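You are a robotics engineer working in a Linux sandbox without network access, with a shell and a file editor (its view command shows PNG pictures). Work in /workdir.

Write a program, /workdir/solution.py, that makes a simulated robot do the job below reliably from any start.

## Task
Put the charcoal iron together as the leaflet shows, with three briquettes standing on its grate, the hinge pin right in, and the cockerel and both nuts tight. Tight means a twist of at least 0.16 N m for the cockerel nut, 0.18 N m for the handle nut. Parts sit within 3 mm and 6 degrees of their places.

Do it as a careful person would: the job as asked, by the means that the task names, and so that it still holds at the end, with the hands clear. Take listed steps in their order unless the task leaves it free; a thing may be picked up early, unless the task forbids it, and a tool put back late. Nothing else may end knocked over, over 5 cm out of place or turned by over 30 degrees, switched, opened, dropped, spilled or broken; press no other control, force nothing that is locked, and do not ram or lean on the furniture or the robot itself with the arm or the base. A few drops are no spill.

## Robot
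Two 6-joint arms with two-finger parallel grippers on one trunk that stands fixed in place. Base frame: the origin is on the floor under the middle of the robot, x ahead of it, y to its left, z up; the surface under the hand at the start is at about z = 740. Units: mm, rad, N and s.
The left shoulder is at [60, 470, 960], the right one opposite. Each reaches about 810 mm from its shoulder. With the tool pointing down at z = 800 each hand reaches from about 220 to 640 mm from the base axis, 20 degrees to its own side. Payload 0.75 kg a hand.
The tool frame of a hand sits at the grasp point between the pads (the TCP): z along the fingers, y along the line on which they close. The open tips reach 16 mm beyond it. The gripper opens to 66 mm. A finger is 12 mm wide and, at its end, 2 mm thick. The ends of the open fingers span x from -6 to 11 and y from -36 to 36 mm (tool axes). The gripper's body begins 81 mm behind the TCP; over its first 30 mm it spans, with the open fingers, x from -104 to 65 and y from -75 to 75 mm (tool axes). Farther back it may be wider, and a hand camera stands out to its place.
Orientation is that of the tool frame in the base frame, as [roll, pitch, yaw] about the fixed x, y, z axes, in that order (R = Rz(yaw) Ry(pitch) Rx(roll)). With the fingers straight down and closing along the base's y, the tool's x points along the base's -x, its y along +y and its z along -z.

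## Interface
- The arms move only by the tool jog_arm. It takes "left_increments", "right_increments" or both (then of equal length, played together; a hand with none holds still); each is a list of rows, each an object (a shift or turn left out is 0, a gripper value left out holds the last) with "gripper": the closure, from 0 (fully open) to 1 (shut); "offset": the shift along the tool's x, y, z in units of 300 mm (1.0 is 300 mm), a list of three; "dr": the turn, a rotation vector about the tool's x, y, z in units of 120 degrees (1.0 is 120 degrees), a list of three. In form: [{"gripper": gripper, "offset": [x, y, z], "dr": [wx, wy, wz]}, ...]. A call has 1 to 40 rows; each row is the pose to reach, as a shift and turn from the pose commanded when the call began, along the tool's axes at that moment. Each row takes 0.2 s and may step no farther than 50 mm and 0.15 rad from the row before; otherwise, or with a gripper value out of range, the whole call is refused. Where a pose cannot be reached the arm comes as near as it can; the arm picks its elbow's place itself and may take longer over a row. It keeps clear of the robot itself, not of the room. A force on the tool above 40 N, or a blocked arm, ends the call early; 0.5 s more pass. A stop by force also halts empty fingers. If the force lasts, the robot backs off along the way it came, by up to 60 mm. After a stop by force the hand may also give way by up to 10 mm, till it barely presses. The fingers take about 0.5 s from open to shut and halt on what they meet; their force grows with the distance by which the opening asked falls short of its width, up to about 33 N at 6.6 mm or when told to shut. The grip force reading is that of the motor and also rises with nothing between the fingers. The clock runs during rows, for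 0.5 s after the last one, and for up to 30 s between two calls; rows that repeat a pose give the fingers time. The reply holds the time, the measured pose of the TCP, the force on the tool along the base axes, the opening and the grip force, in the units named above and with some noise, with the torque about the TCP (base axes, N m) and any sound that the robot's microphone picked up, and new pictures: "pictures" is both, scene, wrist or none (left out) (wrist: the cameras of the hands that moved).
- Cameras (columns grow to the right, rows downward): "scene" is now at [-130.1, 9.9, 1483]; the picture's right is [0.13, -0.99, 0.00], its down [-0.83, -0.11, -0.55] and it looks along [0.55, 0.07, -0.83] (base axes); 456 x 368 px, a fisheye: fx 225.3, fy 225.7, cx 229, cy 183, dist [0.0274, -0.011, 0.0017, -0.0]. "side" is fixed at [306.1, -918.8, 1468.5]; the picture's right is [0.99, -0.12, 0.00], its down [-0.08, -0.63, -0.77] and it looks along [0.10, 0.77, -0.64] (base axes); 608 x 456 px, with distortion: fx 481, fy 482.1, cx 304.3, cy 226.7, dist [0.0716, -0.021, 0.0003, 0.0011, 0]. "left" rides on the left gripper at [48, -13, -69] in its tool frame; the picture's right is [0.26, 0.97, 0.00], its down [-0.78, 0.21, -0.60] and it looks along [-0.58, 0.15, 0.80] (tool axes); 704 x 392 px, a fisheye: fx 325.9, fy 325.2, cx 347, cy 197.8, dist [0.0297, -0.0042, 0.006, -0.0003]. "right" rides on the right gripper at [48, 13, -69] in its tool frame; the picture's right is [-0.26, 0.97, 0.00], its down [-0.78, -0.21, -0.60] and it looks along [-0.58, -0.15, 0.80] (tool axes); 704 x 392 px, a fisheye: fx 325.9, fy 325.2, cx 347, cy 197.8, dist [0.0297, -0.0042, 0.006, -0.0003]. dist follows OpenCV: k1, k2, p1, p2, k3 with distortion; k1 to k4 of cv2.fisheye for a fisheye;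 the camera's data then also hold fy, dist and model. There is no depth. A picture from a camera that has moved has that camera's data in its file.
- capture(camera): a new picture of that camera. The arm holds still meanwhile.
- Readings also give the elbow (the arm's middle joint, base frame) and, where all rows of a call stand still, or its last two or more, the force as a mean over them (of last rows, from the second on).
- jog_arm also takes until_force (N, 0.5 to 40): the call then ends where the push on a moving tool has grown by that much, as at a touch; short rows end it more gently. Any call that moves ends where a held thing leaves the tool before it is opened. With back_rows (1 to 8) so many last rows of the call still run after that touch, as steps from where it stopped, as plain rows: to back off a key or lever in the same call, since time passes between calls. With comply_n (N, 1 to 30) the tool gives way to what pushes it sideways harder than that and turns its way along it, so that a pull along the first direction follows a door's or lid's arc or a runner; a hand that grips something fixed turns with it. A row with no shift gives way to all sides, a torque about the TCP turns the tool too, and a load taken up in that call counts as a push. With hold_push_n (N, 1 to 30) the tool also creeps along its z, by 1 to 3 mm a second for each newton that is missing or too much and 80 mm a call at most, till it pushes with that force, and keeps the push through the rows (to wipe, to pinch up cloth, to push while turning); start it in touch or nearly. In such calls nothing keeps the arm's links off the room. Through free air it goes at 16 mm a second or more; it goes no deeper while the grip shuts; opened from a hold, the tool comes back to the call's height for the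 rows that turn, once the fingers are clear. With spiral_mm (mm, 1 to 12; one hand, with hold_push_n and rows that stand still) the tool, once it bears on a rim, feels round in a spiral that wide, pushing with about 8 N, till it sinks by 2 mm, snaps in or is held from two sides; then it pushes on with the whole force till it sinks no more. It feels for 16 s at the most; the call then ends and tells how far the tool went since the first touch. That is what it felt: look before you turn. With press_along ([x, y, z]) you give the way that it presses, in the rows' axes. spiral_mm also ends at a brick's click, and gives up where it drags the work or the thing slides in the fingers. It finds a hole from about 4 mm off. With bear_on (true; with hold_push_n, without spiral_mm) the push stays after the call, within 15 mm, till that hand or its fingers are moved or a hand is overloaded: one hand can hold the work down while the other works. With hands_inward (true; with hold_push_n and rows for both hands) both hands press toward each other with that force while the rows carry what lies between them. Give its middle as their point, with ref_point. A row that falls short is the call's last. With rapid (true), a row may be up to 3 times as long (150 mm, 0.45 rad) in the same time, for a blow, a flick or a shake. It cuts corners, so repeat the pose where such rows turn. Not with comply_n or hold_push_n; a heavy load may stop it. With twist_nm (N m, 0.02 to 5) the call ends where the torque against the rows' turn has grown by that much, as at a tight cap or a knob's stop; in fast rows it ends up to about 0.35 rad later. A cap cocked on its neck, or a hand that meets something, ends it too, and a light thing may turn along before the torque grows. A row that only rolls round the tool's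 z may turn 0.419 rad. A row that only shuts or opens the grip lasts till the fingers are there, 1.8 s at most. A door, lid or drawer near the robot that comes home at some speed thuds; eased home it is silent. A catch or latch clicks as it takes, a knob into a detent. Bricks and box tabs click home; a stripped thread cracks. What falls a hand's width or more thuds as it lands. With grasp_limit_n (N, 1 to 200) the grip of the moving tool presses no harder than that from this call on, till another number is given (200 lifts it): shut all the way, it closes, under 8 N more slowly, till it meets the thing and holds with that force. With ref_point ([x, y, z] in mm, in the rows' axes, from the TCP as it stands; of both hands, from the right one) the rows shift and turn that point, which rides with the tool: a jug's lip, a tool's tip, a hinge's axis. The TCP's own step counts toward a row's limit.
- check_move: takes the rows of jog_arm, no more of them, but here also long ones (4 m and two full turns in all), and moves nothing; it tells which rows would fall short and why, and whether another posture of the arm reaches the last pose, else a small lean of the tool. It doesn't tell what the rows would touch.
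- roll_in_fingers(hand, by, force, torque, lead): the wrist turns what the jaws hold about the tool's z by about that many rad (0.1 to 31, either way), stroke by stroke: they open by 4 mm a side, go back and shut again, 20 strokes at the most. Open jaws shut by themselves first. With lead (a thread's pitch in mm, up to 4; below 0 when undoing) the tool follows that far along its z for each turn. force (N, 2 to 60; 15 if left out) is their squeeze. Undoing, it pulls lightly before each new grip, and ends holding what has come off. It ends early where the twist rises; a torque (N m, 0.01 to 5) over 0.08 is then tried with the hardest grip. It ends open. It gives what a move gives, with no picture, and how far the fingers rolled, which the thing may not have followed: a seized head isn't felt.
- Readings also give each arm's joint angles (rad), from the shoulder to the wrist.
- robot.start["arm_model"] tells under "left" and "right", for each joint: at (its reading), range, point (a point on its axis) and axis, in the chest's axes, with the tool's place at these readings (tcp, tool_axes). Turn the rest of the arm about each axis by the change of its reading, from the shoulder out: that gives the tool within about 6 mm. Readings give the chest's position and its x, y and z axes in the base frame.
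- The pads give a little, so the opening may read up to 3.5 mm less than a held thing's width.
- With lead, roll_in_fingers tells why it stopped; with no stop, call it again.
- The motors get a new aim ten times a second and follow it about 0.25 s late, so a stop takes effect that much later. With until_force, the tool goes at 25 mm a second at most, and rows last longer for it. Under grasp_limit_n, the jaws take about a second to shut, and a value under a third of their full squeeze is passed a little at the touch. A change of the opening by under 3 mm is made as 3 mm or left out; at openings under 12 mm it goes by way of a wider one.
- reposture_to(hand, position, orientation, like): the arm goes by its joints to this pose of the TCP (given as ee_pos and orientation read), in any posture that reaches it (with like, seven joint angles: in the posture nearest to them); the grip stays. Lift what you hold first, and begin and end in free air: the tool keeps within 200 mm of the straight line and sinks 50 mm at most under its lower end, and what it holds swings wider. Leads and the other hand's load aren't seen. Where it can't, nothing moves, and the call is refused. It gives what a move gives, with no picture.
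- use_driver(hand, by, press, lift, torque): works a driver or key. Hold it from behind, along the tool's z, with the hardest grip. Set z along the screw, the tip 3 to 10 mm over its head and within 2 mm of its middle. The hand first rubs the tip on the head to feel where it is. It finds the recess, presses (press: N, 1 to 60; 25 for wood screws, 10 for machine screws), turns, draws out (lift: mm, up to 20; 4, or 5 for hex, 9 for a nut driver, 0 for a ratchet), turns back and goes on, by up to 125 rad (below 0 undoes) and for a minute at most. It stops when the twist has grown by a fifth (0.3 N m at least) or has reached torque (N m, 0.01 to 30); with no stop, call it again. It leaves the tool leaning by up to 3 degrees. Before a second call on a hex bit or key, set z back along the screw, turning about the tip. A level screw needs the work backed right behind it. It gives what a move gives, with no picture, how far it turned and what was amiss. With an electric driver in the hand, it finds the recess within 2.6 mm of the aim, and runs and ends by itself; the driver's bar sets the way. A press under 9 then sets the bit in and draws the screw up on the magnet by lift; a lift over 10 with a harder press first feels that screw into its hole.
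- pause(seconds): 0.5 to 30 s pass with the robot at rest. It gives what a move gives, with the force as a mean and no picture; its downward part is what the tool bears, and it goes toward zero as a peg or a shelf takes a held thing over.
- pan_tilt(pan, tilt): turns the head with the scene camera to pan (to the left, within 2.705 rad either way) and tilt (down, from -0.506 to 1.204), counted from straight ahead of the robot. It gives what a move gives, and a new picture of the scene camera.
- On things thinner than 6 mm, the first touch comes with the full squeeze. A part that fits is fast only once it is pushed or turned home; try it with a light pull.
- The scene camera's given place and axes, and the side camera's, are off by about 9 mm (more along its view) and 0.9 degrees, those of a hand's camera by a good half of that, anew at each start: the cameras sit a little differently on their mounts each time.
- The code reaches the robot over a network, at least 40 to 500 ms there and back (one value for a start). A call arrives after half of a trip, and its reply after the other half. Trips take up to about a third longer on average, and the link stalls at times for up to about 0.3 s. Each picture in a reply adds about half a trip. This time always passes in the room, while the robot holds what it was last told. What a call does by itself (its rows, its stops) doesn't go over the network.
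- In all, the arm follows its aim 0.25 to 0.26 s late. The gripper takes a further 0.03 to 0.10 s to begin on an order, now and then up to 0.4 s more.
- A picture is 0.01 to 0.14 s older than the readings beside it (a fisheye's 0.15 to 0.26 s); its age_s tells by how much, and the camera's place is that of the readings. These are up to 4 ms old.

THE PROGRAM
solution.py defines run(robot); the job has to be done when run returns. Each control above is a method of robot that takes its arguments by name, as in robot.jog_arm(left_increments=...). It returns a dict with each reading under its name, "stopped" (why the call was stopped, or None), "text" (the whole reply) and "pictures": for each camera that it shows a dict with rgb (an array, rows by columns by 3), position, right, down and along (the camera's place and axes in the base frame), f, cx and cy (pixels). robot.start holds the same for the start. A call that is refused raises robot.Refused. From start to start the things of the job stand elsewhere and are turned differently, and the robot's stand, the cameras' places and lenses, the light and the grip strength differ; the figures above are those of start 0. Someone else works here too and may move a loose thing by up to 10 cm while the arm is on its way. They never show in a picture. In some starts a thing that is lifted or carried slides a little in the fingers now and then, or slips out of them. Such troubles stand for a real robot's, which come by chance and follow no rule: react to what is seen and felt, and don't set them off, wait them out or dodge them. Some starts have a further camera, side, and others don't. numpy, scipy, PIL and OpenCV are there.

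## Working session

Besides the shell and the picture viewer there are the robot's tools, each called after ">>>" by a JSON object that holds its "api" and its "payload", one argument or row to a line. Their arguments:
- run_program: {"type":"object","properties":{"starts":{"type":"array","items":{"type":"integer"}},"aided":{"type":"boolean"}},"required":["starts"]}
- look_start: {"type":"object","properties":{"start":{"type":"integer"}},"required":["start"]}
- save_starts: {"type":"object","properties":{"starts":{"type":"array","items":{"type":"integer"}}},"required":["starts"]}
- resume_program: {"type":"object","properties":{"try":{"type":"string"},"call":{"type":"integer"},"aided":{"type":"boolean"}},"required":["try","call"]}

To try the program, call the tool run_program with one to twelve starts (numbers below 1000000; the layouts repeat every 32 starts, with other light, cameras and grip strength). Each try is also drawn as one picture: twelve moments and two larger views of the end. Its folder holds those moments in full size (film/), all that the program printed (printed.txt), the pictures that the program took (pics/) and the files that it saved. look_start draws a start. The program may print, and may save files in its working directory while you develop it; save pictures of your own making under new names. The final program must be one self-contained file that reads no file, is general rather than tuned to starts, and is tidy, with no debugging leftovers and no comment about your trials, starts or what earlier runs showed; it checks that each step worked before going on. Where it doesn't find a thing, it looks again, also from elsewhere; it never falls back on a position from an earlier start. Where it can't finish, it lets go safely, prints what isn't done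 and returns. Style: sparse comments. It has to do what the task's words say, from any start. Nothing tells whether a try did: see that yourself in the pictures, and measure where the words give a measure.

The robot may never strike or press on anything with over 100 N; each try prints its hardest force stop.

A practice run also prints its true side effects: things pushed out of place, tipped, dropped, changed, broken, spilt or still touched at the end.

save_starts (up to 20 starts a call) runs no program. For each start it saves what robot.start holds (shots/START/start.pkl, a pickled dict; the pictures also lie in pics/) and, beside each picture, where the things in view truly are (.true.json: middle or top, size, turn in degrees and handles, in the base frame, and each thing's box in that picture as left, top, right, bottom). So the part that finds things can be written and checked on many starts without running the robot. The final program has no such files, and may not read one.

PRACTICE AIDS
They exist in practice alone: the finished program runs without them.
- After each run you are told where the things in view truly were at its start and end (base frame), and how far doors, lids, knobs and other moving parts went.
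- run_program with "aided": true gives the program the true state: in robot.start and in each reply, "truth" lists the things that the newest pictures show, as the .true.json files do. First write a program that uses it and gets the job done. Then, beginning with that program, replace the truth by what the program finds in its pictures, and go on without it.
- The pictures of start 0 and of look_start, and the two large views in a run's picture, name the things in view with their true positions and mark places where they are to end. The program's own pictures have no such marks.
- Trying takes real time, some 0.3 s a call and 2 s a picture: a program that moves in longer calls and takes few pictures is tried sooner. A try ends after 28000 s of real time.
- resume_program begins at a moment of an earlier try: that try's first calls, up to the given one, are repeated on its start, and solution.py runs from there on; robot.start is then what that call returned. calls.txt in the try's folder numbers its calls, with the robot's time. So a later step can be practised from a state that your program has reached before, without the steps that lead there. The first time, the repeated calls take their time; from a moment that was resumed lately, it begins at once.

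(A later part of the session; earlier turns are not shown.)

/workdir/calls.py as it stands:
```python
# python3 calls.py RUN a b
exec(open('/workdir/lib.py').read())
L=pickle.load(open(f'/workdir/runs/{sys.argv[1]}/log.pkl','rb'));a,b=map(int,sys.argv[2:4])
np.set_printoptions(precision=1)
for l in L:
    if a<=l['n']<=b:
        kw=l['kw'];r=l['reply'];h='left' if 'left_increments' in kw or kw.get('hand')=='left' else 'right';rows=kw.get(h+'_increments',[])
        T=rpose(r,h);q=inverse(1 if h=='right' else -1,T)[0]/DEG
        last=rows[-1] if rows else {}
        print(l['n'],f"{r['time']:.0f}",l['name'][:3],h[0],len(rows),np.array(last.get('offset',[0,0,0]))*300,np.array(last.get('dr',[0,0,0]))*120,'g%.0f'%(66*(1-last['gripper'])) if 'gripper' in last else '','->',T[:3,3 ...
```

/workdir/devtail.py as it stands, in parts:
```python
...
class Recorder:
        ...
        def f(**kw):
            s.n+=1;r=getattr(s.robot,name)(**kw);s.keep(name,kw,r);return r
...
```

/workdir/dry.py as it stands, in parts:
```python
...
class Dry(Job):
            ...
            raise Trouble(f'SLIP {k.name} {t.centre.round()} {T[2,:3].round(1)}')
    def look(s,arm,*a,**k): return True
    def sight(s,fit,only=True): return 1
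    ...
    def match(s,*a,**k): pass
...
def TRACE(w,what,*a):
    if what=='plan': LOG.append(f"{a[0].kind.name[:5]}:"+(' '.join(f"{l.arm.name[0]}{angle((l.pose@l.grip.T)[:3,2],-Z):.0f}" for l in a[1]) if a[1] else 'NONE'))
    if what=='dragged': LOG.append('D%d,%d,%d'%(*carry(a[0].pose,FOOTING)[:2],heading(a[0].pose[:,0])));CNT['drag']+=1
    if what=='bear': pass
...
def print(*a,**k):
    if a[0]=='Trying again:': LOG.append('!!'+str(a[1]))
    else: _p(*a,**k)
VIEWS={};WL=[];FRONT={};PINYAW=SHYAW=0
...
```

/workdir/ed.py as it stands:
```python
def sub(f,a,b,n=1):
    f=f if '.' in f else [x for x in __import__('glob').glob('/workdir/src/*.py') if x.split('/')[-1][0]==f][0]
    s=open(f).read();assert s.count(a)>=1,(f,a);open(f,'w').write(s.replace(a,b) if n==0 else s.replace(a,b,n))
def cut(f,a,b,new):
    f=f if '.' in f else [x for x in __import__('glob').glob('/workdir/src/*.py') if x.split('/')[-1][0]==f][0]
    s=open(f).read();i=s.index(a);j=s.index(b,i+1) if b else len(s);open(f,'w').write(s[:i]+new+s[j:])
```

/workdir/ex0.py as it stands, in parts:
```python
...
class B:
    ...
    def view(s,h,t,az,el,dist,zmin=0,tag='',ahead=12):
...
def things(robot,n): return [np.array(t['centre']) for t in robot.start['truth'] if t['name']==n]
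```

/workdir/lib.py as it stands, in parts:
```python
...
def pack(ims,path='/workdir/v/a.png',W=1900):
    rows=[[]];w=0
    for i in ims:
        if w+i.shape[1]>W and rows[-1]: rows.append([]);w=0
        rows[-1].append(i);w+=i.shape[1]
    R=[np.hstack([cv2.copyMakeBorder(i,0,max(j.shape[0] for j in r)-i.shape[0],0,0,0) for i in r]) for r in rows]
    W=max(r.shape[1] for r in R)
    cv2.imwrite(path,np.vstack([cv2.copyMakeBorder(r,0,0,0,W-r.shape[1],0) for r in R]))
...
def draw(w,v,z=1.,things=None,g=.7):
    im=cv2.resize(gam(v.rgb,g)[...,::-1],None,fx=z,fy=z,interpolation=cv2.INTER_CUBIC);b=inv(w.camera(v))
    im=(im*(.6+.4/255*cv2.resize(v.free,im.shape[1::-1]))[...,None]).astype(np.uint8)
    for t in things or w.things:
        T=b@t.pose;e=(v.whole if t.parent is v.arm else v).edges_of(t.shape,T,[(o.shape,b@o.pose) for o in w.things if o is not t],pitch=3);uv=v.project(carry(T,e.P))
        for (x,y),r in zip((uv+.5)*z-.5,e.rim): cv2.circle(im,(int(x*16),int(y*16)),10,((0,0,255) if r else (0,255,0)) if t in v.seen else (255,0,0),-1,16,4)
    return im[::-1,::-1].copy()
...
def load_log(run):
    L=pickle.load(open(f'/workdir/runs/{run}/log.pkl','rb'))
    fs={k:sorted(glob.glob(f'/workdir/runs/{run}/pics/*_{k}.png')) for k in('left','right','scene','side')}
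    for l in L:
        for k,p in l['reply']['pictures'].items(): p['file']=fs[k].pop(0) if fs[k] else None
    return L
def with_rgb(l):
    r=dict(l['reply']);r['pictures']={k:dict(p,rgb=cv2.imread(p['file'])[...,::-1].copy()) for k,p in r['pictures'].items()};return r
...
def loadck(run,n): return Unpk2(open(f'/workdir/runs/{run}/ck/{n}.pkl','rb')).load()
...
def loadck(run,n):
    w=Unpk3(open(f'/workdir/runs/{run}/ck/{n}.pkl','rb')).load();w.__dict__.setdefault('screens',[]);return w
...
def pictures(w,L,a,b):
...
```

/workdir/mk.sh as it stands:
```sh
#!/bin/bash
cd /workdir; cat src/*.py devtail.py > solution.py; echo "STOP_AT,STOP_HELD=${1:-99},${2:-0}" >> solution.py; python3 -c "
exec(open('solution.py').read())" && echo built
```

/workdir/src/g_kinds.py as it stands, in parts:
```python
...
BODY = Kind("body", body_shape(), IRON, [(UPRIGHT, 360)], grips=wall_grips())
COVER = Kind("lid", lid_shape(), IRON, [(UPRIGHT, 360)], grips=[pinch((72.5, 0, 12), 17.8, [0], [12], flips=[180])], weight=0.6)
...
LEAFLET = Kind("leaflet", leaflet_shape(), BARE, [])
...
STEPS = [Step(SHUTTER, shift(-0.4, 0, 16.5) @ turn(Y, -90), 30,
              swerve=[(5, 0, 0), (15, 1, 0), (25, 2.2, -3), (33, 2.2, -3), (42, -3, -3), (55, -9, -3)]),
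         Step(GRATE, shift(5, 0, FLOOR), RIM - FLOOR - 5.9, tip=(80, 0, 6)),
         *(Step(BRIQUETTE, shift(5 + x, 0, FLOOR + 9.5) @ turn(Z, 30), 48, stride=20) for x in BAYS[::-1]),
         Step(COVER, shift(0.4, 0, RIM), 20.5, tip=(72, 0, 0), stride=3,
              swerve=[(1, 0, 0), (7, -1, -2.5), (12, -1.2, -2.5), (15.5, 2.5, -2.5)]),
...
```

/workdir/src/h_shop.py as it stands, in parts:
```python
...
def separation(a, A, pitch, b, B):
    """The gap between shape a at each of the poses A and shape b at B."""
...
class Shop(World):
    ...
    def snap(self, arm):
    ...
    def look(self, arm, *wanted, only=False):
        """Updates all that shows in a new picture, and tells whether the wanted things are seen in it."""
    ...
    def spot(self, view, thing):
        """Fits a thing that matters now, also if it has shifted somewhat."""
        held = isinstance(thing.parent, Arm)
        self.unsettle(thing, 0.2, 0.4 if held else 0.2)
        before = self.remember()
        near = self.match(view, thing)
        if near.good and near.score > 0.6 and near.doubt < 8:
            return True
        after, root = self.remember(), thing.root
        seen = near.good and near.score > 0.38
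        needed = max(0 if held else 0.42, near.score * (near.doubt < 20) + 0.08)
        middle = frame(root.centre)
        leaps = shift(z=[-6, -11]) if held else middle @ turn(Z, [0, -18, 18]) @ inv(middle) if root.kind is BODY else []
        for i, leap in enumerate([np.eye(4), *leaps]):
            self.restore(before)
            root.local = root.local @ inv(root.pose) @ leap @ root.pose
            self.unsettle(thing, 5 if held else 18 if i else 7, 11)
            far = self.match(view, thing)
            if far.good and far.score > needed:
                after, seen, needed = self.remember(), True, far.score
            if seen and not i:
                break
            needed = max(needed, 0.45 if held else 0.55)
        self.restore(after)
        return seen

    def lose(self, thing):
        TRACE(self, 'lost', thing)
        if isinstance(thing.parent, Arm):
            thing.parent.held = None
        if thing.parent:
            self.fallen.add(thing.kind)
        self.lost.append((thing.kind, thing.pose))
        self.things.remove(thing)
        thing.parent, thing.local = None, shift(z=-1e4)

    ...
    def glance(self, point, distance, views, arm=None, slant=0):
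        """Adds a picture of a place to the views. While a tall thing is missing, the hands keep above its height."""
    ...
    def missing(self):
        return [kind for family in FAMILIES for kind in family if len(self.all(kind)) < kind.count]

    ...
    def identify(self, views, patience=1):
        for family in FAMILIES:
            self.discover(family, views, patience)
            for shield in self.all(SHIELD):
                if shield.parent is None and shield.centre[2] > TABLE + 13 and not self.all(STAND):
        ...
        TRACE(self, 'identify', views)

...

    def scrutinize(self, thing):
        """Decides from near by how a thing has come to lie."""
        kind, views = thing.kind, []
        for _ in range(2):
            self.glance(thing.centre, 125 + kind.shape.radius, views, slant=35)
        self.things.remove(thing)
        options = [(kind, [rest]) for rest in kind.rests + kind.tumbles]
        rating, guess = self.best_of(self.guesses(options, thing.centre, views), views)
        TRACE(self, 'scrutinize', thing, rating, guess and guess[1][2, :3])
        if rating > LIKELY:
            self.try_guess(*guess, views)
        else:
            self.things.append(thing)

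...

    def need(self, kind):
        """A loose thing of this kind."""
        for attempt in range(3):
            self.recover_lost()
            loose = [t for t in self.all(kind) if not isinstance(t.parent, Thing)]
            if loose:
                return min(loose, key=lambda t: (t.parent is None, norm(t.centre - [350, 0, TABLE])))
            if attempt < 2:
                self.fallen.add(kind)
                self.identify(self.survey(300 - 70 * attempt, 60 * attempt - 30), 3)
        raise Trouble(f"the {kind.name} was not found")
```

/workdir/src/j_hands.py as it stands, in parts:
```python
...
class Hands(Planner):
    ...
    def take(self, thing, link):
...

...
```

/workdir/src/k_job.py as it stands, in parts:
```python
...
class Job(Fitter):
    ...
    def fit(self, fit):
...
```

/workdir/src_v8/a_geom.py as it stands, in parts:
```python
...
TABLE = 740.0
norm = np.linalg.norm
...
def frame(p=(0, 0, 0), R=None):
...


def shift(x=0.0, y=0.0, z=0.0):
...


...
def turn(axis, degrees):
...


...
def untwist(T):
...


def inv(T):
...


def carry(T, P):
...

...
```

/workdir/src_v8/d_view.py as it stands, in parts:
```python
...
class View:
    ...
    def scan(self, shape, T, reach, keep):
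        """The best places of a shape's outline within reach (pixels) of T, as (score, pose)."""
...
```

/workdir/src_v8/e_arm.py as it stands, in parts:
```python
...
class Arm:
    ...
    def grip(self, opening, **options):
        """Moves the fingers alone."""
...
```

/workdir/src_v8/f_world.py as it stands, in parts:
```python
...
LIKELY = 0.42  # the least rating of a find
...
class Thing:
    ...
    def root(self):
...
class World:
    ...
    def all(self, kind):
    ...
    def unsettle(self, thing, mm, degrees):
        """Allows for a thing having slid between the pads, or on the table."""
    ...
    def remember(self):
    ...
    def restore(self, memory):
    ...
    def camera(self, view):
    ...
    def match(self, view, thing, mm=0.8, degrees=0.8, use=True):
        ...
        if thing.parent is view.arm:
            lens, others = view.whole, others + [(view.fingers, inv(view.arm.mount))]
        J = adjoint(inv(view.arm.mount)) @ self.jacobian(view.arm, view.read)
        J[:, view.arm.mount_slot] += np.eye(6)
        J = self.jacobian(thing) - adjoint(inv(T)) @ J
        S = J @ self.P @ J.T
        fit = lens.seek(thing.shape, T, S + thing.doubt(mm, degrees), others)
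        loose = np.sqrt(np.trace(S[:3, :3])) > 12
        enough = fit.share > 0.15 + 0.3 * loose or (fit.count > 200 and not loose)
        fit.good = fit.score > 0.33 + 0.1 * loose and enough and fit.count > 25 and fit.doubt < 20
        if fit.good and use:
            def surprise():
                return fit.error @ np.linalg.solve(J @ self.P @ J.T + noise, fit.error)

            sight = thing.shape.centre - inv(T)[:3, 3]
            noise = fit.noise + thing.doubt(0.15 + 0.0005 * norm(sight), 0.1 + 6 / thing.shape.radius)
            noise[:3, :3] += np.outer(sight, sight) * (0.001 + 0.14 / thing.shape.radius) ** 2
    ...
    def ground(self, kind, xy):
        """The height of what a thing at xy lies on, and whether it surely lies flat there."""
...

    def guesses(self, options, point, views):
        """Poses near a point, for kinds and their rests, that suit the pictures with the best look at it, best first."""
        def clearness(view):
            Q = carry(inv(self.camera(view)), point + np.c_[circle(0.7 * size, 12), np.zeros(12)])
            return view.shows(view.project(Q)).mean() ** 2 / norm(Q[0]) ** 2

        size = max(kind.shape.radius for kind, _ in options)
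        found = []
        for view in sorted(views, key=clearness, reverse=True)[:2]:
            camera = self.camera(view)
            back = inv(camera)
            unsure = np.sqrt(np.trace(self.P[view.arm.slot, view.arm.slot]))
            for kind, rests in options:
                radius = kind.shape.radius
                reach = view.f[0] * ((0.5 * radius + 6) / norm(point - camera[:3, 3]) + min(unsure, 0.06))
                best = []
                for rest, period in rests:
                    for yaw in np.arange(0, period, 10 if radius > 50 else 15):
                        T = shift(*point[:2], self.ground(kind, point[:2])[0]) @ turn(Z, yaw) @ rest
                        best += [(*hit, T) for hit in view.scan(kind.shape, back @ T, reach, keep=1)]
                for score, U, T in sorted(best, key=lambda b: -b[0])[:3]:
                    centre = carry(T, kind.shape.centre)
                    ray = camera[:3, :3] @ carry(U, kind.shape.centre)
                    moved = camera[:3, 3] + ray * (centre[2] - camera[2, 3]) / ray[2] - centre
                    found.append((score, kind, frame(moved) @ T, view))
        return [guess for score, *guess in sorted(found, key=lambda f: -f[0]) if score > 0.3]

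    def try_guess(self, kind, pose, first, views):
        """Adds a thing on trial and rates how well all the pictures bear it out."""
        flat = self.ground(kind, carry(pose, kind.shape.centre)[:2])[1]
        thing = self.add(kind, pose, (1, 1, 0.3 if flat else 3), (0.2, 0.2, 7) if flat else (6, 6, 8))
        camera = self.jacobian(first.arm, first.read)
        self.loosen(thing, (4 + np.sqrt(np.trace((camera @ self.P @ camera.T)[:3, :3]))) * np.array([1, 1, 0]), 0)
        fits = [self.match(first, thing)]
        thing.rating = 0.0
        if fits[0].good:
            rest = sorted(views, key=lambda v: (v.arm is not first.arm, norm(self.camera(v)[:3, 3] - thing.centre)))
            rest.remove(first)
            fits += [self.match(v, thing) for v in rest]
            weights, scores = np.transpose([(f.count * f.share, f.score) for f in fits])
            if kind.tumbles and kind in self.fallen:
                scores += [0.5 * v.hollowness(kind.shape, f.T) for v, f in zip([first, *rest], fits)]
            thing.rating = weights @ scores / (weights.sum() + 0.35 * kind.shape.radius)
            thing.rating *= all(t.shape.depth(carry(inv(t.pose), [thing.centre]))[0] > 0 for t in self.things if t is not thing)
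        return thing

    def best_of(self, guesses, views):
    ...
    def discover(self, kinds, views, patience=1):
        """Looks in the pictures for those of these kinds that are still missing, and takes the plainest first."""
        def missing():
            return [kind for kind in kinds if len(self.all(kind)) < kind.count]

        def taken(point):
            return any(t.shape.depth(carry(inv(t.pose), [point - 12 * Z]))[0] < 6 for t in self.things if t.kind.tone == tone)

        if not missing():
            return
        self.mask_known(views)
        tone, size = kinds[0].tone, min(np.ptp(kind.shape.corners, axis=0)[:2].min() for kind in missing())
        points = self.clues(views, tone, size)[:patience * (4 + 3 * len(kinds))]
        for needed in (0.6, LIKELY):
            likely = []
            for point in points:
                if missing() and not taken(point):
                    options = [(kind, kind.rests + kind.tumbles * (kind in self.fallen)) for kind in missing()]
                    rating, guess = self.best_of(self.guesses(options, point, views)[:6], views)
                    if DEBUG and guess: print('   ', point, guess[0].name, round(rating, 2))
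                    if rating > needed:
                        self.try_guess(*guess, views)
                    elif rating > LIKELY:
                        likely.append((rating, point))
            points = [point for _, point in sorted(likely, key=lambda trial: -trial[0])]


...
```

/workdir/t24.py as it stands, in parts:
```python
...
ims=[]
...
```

```bash
cd /workdir; cat > e2.py <<'E'
from ed import *
sub('h','''        leaps = shift(z=[-6, -11]) if held else middle @ turn(Z, [0, -18, 18]) @ inv(middle) if root.kind is BODY else []
''','''        leaps = shift(z=[-6, -11]) if held else middle @ turn(Z, [0, -18, 18]) @ inv(middle) if thing.kind in (BODY, COVER) else []
''')
sub('f','''    def guesses(self, options, point, views):
        """Poses near a point, for kinds and their rests, that suit the pictures with the best look at it, best first."""
''','''    def lying(self, kind, point):
        """For each way in which a thing may lie at a point, its poses at all headings."""
        floor, step = shift(*point[:2], self.ground(kind, point[:2])[0]), 10 if kind.shape.radius > 50 else 15
        return [floor @ turn(Z, np.arange(0, period, step)) @ rest
                for rest, period in kind.rests + kind.tumbles * (kind in self.fallen)]

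    def guesses(self, options, point, views):
        """For kinds and their poses near a point, those that suit the pictures with the best look at it, best first."""
''')
cut('f','            for kind, rests in options:','                for score, U, T in sorted(best','''            for kind, poses in options:
                reach = view.f[0] * ((0.5 * kind.shape.radius + 6) / norm(point - camera[:3, 3]) + min(unsure, 0.06))
                best = [(*hit, T) for T in poses for hit in view.scan(kind.shape, back @ T, reach, keep=1)]
''')
sub('f','''        flat = self.ground(kind, carry(pose, kind.shape.centre)[:2])[1]
''','''        height, flat = self.ground(kind, carry(pose, kind.shape.centre)[:2])
        flat &= np.isclose(carry(pose, kind.shape.corners)[:, 2].min(), height)
''')
sub('f','options = [(kind, kind.rests + kind.tumbles * (kind in self.fallen)) for kind in missing()]','options = [(kind, np.concatenate(self.lying(kind, point))) for kind in missing()]')
cut('h','    def scrutinize','    def need','''    def landings(self, kind, pose):
        """Poses in which a thing may have stayed on top of others, or leaning on them, after a fall from about a pose."""
        middle, found = frame(carry(pose, kind.shape.centre)), []
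        for tilt, yaw in product([np.eye(4), *turn(X, [-15, 15]), *turn(Y, [-15, 15])], turn(Z, [-12, 0, 12])):
            T = shift(z=np.arange(30, TABLE - middle[2, 3], -2)) @ middle @ tilt @ yaw @ inv(middle) @ pose
            T = T[carry(T, kind.shape.corners)[..., 2].min(1) > TABLE - 2]
            touches = np.any([separation(kind.shape, T, 7, t.shape, t.pose) < 0 for t in self.things], 0)
            found += list(T[touches][:1])
        return found

    def find_among(self, kind, poses, point, views):
        """Adds a thing if the pictures bear out one of these groups of poses."""
        rating, guess = self.best_of(self.guesses([(kind, group) for group in poses], point, views), views)
        TRACE(self, 'among', kind.name, rating * 100, guess and guess[1][2, :3])
        return self.try_guess(*guess, views) if rating > LIKELY else None

    def scrutinize(self, thing):
        """Decides from near by how a thing has come to lie."""
        kind, point, views = thing.kind, thing.centre, []
        for _ in range(2):
            self.glance(point, 125 + kind.shape.radius, views, slant=35)
        self.things.remove(thing)
        if not self.find_among(kind, [*self.lying(kind, point), self.landings(kind, thing.pose)], point, views):
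            self.things.append(thing)

    def recover_lost(self):
        """Looks for the things that were not where they had been, first around there."""
        known = list(self.things)
        for kind, pose in self.lost:
            point, views = carry(pose, kind.shape.centre), [self.last_view]
            for distance, dx, dy in ((280, 0, 0), (330, 0, 0), (250, 70, 70), (250, -70, -70), (250, 70, -70), (250, -70, 70)):
                if self.missing():
                    self.glance(point[:2] + [dx, dy], distance, views)
                    for thing in self.things:
                        if thing.kind is not LEAFLET:
                            self.match(views[-1], thing)
                    self.identify(views[-3:])
                if len(views) > 3 and kind in self.fallen and kind in self.missing():
                    self.find_among(kind, [self.landings(kind, pose)], point, views[1:])
        self.lost = []
        for thing in [t for t in self.things if t.kind in self.fallen and t not in known]:
            self.scrutinize(thing)

''')
E
python3 e2.py; awk '$1>=255 && $1<=300' runs/032_start180/trace.txt | cut -c1-170; python3 calls.py 032_start180 268 290 | cut -c1-190; cat scr.py
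```

```text
255 681s look l lid:0.75/0.33[0.4 0.2 0.7][-0.1  0.3 -0. ]
257 684s reached l gap27.1 F[ 1. -0.  3.] [-1.2  0.  -0.4]
258 685s close l gap17.7 F[-2. -1.  3.] w17.8
259 687s look l lid:0.78/0.28[ 0.2 -0.2  0.1][-0.2  0.2  0.1]
259 687s == CK 5 cpu89
259 687s plan lid[403. 480. 847.] l0@[403. 480.] l0@[394. 142.]
262 700s look l body:- lid:0.76/0.28[-0.5 -0.4 -0.2][ 0.1 -0.1  0.1]
263 704s look l body:0.77/0.31[ 0.1 -1.  -0.6][-0.6 -0.1  0.2] lid:0.57/0.28[-0.6 -0.3 -0.3][-0.1 -0.   0. ]
264 708s look l body:0.79/0.40[ 0.5 -1.  -1.1][-0.8 -0.3  0.1] lid:0.54/0.29[-0.8 -0.5 -0.5][-0.2 -0.3  0. ]
267 715s look l lid:-
268 717s approach l gap17.7 F[-1.  1. -3.] [-0.2  0.7 -0.7]
269 718s slide l gap17.7 F[ 0. -1. -3.] 15.5 [ 0.4  0.6 -0.4] 0.4
270 720s !! Trying again: the left arm was halted: stopped in row 4 (left hand): the held thing left the tool; the commanded pose is now the measured one
270 720s lost lid[395. 139. 886.]
271 721s == CK 5 cpu90
273 728s identify missing ['lid']
274 733s identify missing ['lid']
275 738s identify missing ['lid']
277 746s identify missing ['lid']
278 752s identify missing ['lid']
279 758s identify missing ['lid']
296 825s identify missing ['lid']
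268 717 jog l 3 [-0.5 -0.3  4.6] [0.1 0.1 0.2]  -> [388.1 121.3 865.7] q [ -6.5  71.4 -52.6] gap 17.7 F [-1.  1. -3.] 0.01 
269 718 jog l 4 [-1.  -0.6  8.4] [ 0.1 -0.  -0.2]  -> [387.4 121.4 857.4] q [ -6.5  70.  -52.6] gap 17.7 F [ 0. -1. -3.] 0.02 
270 720 jog l 4 [-5.1  3.5 -0.8] [-0.6 -0.4 -0.1]  -> [389.7 118.  857.5] q [ -6.5  69.9 -52.5] gap 0.0 F [ 3. -4.  0.] 0.02 stopped in row 4 (left hand): the held thing left 
271 721 jog l 1 [0 0 0] [0 0 0] g20 -> [389.6 117.8 857.5] q [ -6.5  70.  -52.4] gap 20.0 F [-1.  1. -1.] -0.05 
272 722 rep l 0 [0 0 0] [0 0 0]  -> [389.6 117.8 857.5] q [ -6.5  70.  -52.4] gap 20.0 F [-0.  1.  0.] -0.07 
273 728 jog l 23 [ -1.8   3.4 -79.3] [-4. 38. 56.] g66 -> [388.1 107.8 937.3] q [-40.4  88.9 -93.6] gap 66.0 F [-2.  6. -0.] -0.08 
274 733 jog l 13 [ 62.4 -66.3   9.9] [-25.1  -7.6  14.7] g66 -> [417.2 176.5 983.6] q [ -24.8   61.4 -126.4] gap 66.0 F [ 6. -6.  1.] 0.07 
275 738 jog l 11 [ 39.8 -55.7 132.7] [  0.2 -16.1   0.9] g66 -> [514.7 235.4 892.3] q [ -10.2   64.6 -149.6] gap 66.0 F [-7.  5. -0.] -0.06 
276 745 jog l 22 [-201.5  177.6  -65. ] [-8.2 36.4 73.2] g66 -> [294.8  72.5 898.8] q [ -45.8   22.6 -159.2] gap 66.0 F [ 2. -6. -2.] 0.12 
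277 746 jog l 5 [ 2.   9.2 -3.3] [-0.7  1.2  2.1] g66 -> [284.9  70.6 898.9] q [ -46.5   21.7 -159.7] gap 66.0 F [ 2. -6. -3.] 0.15 
278 752 jog l 17 [  15.4 -162.2  101.7] [  9.8 -27.5 -35. ] g66 -> [471.6  39.6 902.5] q [ -25.    68.6 -163.3] gap 66.0 F [-6.  9.  0.] -0.08 
279 758 jog l 18 [-241.7  -31.4  -70.2] [  3.5  15.3 -39. ] g66 -> [301.8 221.3 908.4] q [-58.9  44.4 -77.3] gap 66.0 F [  2. -10.  -2.] 0.29 
280 763 jog l 13 [  18.2 -185.9  -35.8] [ 28.8  -8.2 -10.2] g66 -> [307.9 407.4 959.1] q [-46.7  67.5 -96.3] gap 66.0 F [ 4. -4. -1.] -0.08 
281 767 jog l 15 [189.2  54.5 128.1] [  1.2  -1.  -19.1] g66 -> [535.7 443.9 955.4] q [ -46.8   55.3 -102.6] gap 66.0 F [-5.  0.  1.] 0.16 
282 771 jog l 19 [-77.2 188.  -96.8] [-27.8   8.   49.5] g66 -> [558.1 222.4 950.8] q [ -35.3   43.  -149.6] gap 66.0 F [-5.  4.  1.] 0.1 
283 776 jog l 16 [-145.3   99.7 -159.6] [ 23.9  -9.3 -32.3] g66 -> [326.1 186.2 958.5] q [-40.   83.9 -86.3] gap 66.0 F [ 3. -7. -1.] -0.11 
284 780 jog l 16 [-23.7 176.6 -79.1] [-26.1  -3.   33.3] g66 -> [332.5  -4.7 954.9] q [ -27.6   76.9 -128.4] gap 66.0 F [-3.  8. -1.] 0.07 
285 783 jog l 11 [119.  -48.   66.8] [  3.8  13.5 -20.7] g66 -> [478.1  -9.2 952.9] q [ -38.2   72.5 -116.9] gap 66.0 F [-0.  0.  1.] 0.14 
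286 788 jog l 22 [ -35.3 -146.9  -36.2] [ 43.8 -16.4 -67.9] g66 -> [430.4 135.3 957.7] q [-21.  112.1 -56.6] gap 66.0 F [ 7. -9. -0.] -0.07 
287 790 jog l 4 [-0.  0.  0.] [ 0.  0. -0.] g66 -> [430.4 135.6 958.1] q [-21.  112.1 -56.6] gap 66.0 F [ 9. -9. -0.] -0.04 
288 795 jog l 22 [308.6 -92.7  30.7] [ 30.4  -5.  -84.9]  -> [ 400.3  437.5 1081.2] q [ -4.9 113.7  -3.3] gap 66.0 F [ 9. -1.  2.] 0.02 
289 796 jog l 2 [6.1 5.2 0.4] [ 0.8  0.1 -2.4]  -> [ 394.6  443.7 1083.3] q [ -4.4 113.8  -2. ] gap 66.0 F [ 8. -1.  3.] 0.0 
290 800 jog r 12 [ 23.2  -5.4 159.6] [ -5.6  22.4 -16.2] g66 -> [ 340.4 -456.3  944. ] q [ -1.3 101.3 -16.3] gap 66.0 F [2. 1. 4.] 0.0 
# offline replay of scrutinize
exec(open('/workdir/lib.py').read())
CASES=[('031_start1',60,NUT,(441,-570),'down'),('031_start1',147,NUT,(654,-399),'up'),('031_start3',37,NUT,(537,-90),'up'),('031_start9',41,NUT,(252,-469),'down'),
 ('031_start14',38,NUT,(520,-311),'?'),('031_start14',111,NUT,(541,-206),'?'),('031_start3',167,NUT,(627,-475),'up'),
 ('031_start1',131,HANDLE,(376,-80),'side'),('031_start3',131,HANDLE,(354,198),'up'),('031_start9',96,HANDLE,(388,17),'?')]
def setup(run,n,kind,p):
    L=load_log(run);c=max(k for k in cks(run) if k<n);w=loadck(run,c);V=[]
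    w.fallen.add(kind)
    for a in w.arms: a.held=None
    for t in [t for t in w.all(kind) if kind is not NUT]: w.things.remove(t)
    for m,arm in pictures(w,L,n-4,n): V.append(w.snap(arm))
    V=V[-2:]
    for v in V:
        for t in w.things:
            if t.kind not in(LEAFLET,kind): w.match(v,t)
    for t in w.all(kind): w.things.remove(t)
    return w,V
def crop(w,v,t,k=4,r=50,lines=True):
    uv=v.project(carry(inv(w.camera(v)),t.centre));im=draw(w,v,k,[t] if lines else [Thing(NUT,shift(z=-999),None)]);H,W=im.shape[:2]
    return cv2.getRectSubPix(im,(2*r*k,2*r*k if r<60 else r*k*3//2),(W-uv[0]*k,H-uv[1]*k))
if __name__=='__main__':
  ims=[]
  for run,n,kind,p,true in [CASES[int(i)] for i in sys.argv[1].split(',')]:
    w,V=setup(run,n,kind,p);out=[];best=(0,None)
    for rest in kind.rests+kind.tumbles:
        r,g=w.best_of(w.guesses([(kind,[rest])],np.r_[p,TABLE+10],V),V);out.append(float(round(r,2)));best=max(best,(r,g),key=lambda b:b[0])
    print(run,n,kind.name,true,out)
    t=w.try_guess(*best[1],V)
    for v in V: ims+=[crop(w,v,t,*((3,38) if kind is NUT else (1,210)),lines=l) for l in(0,1)]
  pack(ims)
```

```bash
cd /workdir; export OMP_NUM_THREADS=1; cat > x5.py <<'E'
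from lib import *
run='032_start180';w=loadck(run,259);L=load_log(run)
lid=w.all(COVER)[0];body=w.all(BODY)[0];ims=[]
for n,a in pictures(w,L,259,267):
    s=w.look(a,body,only=n>262) if n<267 else w.look(a,only=True);v=w.last_view
    print(n,s,{t.kind.name:round(f.score,2) for t,f in v.seen.items() if t in(lid,body)},untwist(inv(lid.grip.pads)@lid.local@lid.pads)*[1,1,1,57,57,57])
    ims.append(draw(w,v,.9,[lid,body]))
w=loadck(run,271);V=[];pose=None
w0=loadck(run,259);lid=w0.all(COVER)[0]
for a in w0.arms: a.take(with_rgb([l for l in L if l['n']==270][0]))
pose=lid.pose;point=lid.centre
for n,a in pictures(w,L,271,275):
    V.append(w.snap(a))
    for t in w.things:
        if t.kind is not LEAFLET: w.match(V[-1],t)
t0=time.time();P=w.landings(COVER,pose);print(len(P),time.time()-t0,[round(carry(T,COVER.shape.centre)[2]) for T in P])
def TRACE(w,*a): print(a)
t=w.find_among(COVER,[P],point,V);print(time.time()-t0)
if t:
    print(untwist(inv(w.all(BODY)[0].pose@STEPS[5].seat)@t.pose)*[1,1,1,57,57,57])
    ims+=[draw(w,v,.9,[t]) for v in V]
pack(ims)
E
python3 x5.py
```

```text
262 False {'lid': np.float64(0.76)} [-0.09  0.03  0.1  -0.04 -0.11 -0.01]
263 True {'body': np.float64(0.76), 'lid': np.float64(0.57)} [-0.18  0.05  0.23 -0.04 -0.2  -0.01]
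264 True {'body': np.float64(0.78), 'lid': np.float64(0.54)} [-0.34  0.08  0.25 -0.07 -0.13 -0.01]
267 True {} [-0.34  0.08  0.25 -0.07 -0.13 -0.01]
15 0.6714630126953125 [889, 889, 889, 891, 905, 893, 913, 901, 915, 907, 887, 887, 885, 885, 897]
1.5439882278442383
```

View /workdir/v/a.png

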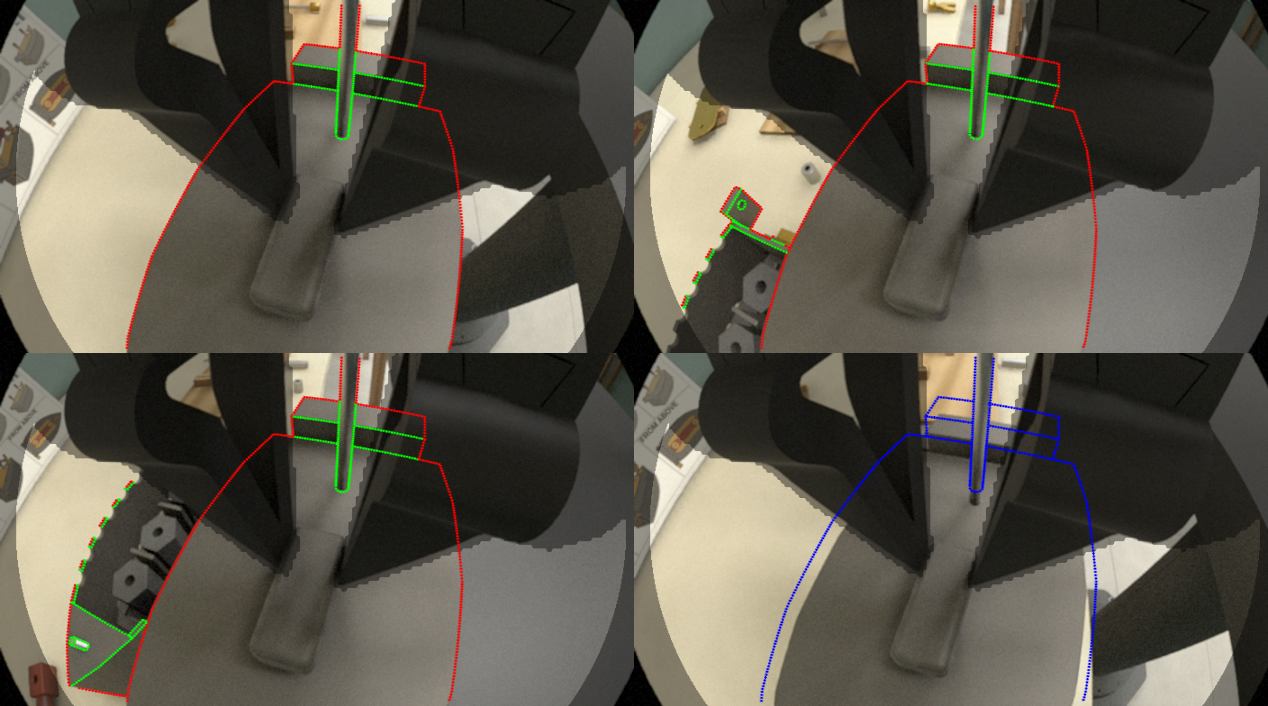

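```bash
cd /workdir; export OMP_NUM_THREADS=1; cat > x5.py <<'E'
exec(open('/workdir/lib.py').read())
run='032_start180';w=loadck(run,259);L=load_log(run)
lid=w.all(COVER)[0];body=w.all(BODY)[0];ims=[]
for n,a in pictures(w,L,259,267):
    s=w.look(a,body,only=n>262) if n<267 else w.snap(a);v=w.last_view
b=w.remember()
for dz in (0,-4,-6,-8,-11,-14):
    w.restore(b);lid.local=lid.local@inv(lid.pose)@shift(z=dz)@lid.pose;w.unsettle(lid,5,11);f=w.match(v,lid)
    print(dz,f.good,round(f.score,2),round(f.share,2),round(f.count),round(f.doubt,1),untwist(inv(lid.grip.pads)@lid.local@lid.pads)*[1,1,1,57,57,57])
w=loadck(run,271);V=[];pose=None
w0=loadck(run,259);lid=w0.all(COVER)[0]
for a in w0.arms: a.take(with_rgb([l for l in L if l['n']==270][0]))
pose=lid.pose;point=lid.centre
for n,a in pictures(w,L,271,275):
    V.append(w.snap(a))
    print(n,[(t.kind.name,round(w.match(V[-1],t).score,2)) for t in w.things if t.kind is BODY])
P=w.landings(COVER,pose)
G=w.guesses([(COVER,P)],point,V);b=w.remember()
for g in G:
    t=w.try_guess(*g,V);print(round(t.rating,2),untwist(inv(w.all(BODY)[0].pose@STEPS[5].seat)@t.pose)*[1,1,1,57,57,57],[round(v.seen[t].score,2) for v in V if t in v.seen])
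    if g is G[0]: ims+=[draw(w,v,.9,[t]+w.all(BODY)) for v in V]
    w.restore(b)
pack(ims)
E
python3 x5.py
```

```text
0 False 0.8 0.33 734 3.6 [-0.34  0.08  0.25 -0.07 -0.13 -0.01]
-4 False 0.79 0.33 734 1.3 [-0.51  0.07  4.25 -0.07 -0.13 -0.01]
-6 False 0.79 0.33 734 0.6 [-0.6   0.07  6.25 -0.07 -0.13 -0.01]
-8 False 0.79 0.33 734 0.2 [-0.69  0.07  8.25 -0.07 -0.13 -0.01]
-11 False 0.79 0.33 734 0.2 [-0.81  0.06 11.24 -0.07 -0.13 -0.01]
-14 False 0.79 0.33 739 0.9 [-0.94  0.06 14.24 -0.07 -0.13 -0.01]
273 [('body', np.float64(0.54))]
274 [('body', np.float64(0.48))]
275 [('body', np.float64(0.47))]
0.0 [-0.52 -6.58 16.3  -0.43 -2.03  0.24] []
0.0 [ 4.17 -8.22 26.21 14.28  0.44 -0.02] []
0.0 [-17.37  19.22  26.98 -15.05  -5.99 -11.38] []
0.0 [-15.47  -9.39  12.14 -15.15  -4.48   0.5 ] []
0.0 [ 21.85  10.96  23.26  13.76   1.99 -11.88] []
0.0 [-16.83  27.24  20.55   3.35 -16.41 -11.73] []
```

View /workdir/v/a.png

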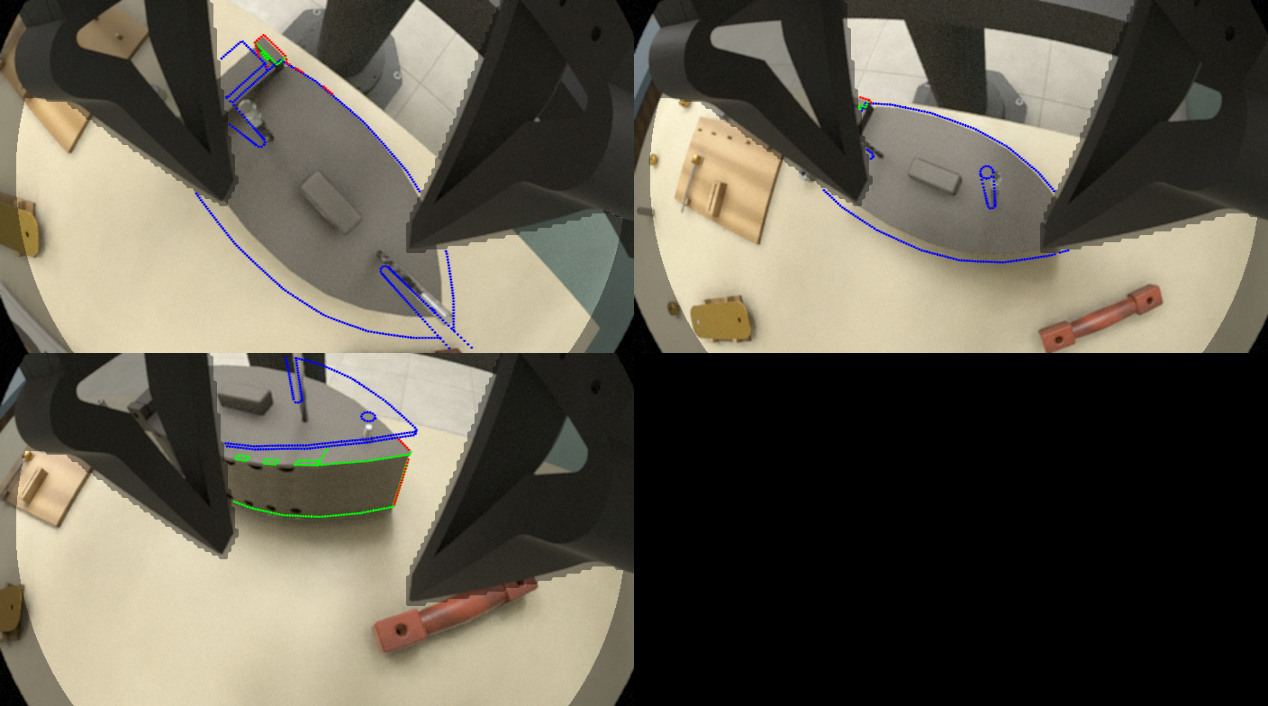

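```bash
cd /workdir; export OMP_NUM_THREADS=1; cat > e3.py <<'E'
from ed import *
sub('f','(fit.count > 200 and not loose)','(fit.count > 200 and fit.score > 0.6 * loose)')
cut('h','        after, root = self.remember(), thing.root','    def lose(self','''        after, seen = self.remember(), near.good and near.score > 0.38
        needed = max(0 if held else 0.42, near.score * (near.doubt < 20) + 0.08)
        middle = frame(thing.root.centre)
        for i, yaw in enumerate((0, 0, -18, 18) if thing.kind in (BODY, COVER) and not held else (0,)):
            self.restore(before)
            thing.root.local = middle @ turn(Z, yaw) @ inv(middle) @ thing.root.local
            self.unsettle(thing, 5 if held else 18 if i else 7, 11)
            far = self.match(view, thing)
            if far.good and far.score > max(needed, 0.58 * (i > 0)):
                after, seen, needed = self.remember(), True, far.score
            if seen and not i:
                break
        self.restore(after)
        return seen

''')
sub('h','found += list(T[touches][:1])','found += list(T[touches][:7:6])')
E
python3 e3.py; python3 x5.py
```

```text
0 True 0.8 0.33 734 3.6 [-1.11  0.11  9.66  0.09  1.02 -0.  ]
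-4 True 0.79 0.33 734 1.3 [-1.12  0.1   9.68  0.09  1.02 -0.  ]
-6 True 0.79 0.33 734 0.6 [-1.12  0.1   9.69  0.09  1.02 -0.  ]
-8 True 0.79 0.33 734 0.2 [-1.13  0.09  9.69  0.09  1.03 -0.  ]
-11 True 0.79 0.33 734 0.2 [-1.13  0.09  9.71  0.09  1.03 -0.  ]
-14 True 0.79 0.33 739 0.9 [-1.15  0.08  9.72  0.09  1.03 -0.  ]
273 [('body', np.float64(0.54))]
274 [('body', np.float64(0.48))]
275 [('body', np.float64(0.47))]
0.55 [-0.43 -1.11 -3.93  3.08 -0.59 -0.08] [np.float64(0.67), np.float64(0.69), np.float64(0.34)]
0.35 [-8.38  2.63 -1.55 -9.26 -2.71 -0.92] [np.float64(0.5), np.float64(0.33)]
0.68 [-0.47 -0.94 -2.1  -0.1  -0.28 -0.08] [np.float64(0.83), np.float64(0.7), np.float64(0.46)]
0.4 [-0.46 -3.71 -0.83 15.63  0.11  0.61] [np.float64(0.43), np.float64(0.67)]
0.68 [-0.29 -0.9  -2.23 -0.13 -0.32 -0.11] [np.float64(0.85), np.float64(0.69), np.float64(0.45)]
0.31 [-1.76  1.78  1.51 -9.63 -2.87 -1.56] [np.float64(0.55)]
```

```bash
cd /workdir; export OMP_NUM_THREADS=1; python3 - <<'E'
from ed import *
sub('scr.py',"for rest in kind.rests+kind.tumbles:","for rest in w.lying(kind,np.r_[p,0]):")
sub('scr.py',"[(kind,[rest])]","[(kind,rest)]")
E
(python3 scr.py 0,1,2,3,6,7,8 | cut -c1-150; python3 sv.py '032_start166' | cut -c1-300) & python3 dry.py 0,1 3 | cut -c1-300; wait
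```

```text
031_start1 60 nut down [0.8, 0.3, 0.43, 0.94]
031_start1 147 nut up [0.92, 0.37, 0.47, 0.25]
031_start3 37 nut up [0.97, 0.38, 0.4, 0.42]
031_start9 41 nut down [0.74, 0.28, 0.32, 0.95]
031_start3 167 nut up [0.93, 0.45, 0.5, 0.58]
031_start1 131 handle side [0.34, 0.0, 0.49]
031_start3 131 handle up [0.77, 0.0, 0.62]
032_start166 bod68 lid78 gra59 shi72 bri81 bri82 bri80 han67 hin47 coc60 shu74 nut75 nut76 sho75 sho77 lon74 lon71 off [-3. -3.  0.] 41s [(750.0, 100.0, 4)]
Traceback (most recent call last):
  File "/workdir/dry.py", line 114, in <module>
    try: ok=w.work()
            ~~~~~~^^
  File "/workdir/src/k_job.py", line 470, in work
    self.act()
    ~~~~~~~~^^
  File "/workdir/src/k_job.py", line 444, in act
    self.placed = self.place_body()
                  ~~~~~~~~~~~~~~~^^
  File "/workdir/src/k_job.py", line 370, in place_body
    self.clear_away(movable, end)
    ~~~~~~~~~~~~~~~^^^^^^^^^^^^^^
  File "/workdir/src/k_job.py", line 346, in clear_away
    self.take(thing, chain[0])
    ~~~~~~~~~^^^^^^^^^^^^^^^^^
  File "/workdir/dry.py", line 36, in take
    super().take(t,link)
    ~~~~~~~~~~~~^^^^^^^^
  File "/workdir/src/j_hands.py", line 70, in take
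    self.grasp(thing, link.arm, link.grip, link.same)
    ~~~~~~~~~~^^^^^^^^^^^^^^^^^^^^^^^^^^^^^^^^^^^^^^^
  File "/workdir/src/j_hands.py", line 61, in grasp
    self.reach(thing, arm, grip, same)
    ~~~~~~~~~~^^^^^^^^^^^^^^^^^^^^^^^^
  File "/workdir/src/j_hands.py", line 38, in reach
    if thing not in self.last_view.seen and thing.root.kind is not BODY and self.failures[arm, grip] < 1:
                    ^^^^^^^^^^^^^^^^^^^
AttributeError: 'NoneType' object has no attribute 'seen'
```

```bash
cd /workdir; export OMP_NUM_THREADS=1; python3 - <<'E'
from ed import *
sub('dry.py',"    def look(s,arm,*a,**k): return True","    def look(s,arm,*a,**k): s.last_view=copy.copy(VIEWS[arm.name]);s.last_view.seen=dict.fromkeys(s.things);return True")
E
python3 dry.py 2,3 3 | cut -c1-300 & python3 dry.py 0,1 3 | cut -c1-300; wait; rm -rf src_v9; cp -r src src_v9; ./mk.sh 99 0
```

```text
0 OK sim1249 calls546 cpu71 {'put grate': 1, 'put lid': 1, 'put short sleeve': 2, 'drag': 4, 'put shutter': 1, 'put briquette': 1, 'put handle': 1, 'watch': 1, 'put cockerel': 2} [('hin', 192, 51)]
   LIMIT right -0.03 hinge pin
1 OK sim1206 calls521 cpu61 {'put handle': 2, 'put lid': 1, 'drag': 4, 'put shutter': 1, 'put briquette': 1, 'put long sleeve': 1, 'watch': 1, 'put cockerel': 1} [('hin', 200, 39)]
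   LIMIT left -0.03 cockerel
2 OK sim1251 calls533 cpu59 {'put lid': 1, 'put handle': 2, 'drag': 4, 'put shutter': 1, 'put briquette': 1, 'put short sleeve': 1, 'watch': 1, 'put cockerel': 1} [('hin', 192, 36)]
3 OK sim1513 calls633 cpu98 {'put handle': 1, 'drag': 8, 'put long sleeve': 3, 'watch': 1, 'put cockerel': 2, 'put short sleeve': 2, 'put nut': 2} [('hin', 168, 38)]
built
```

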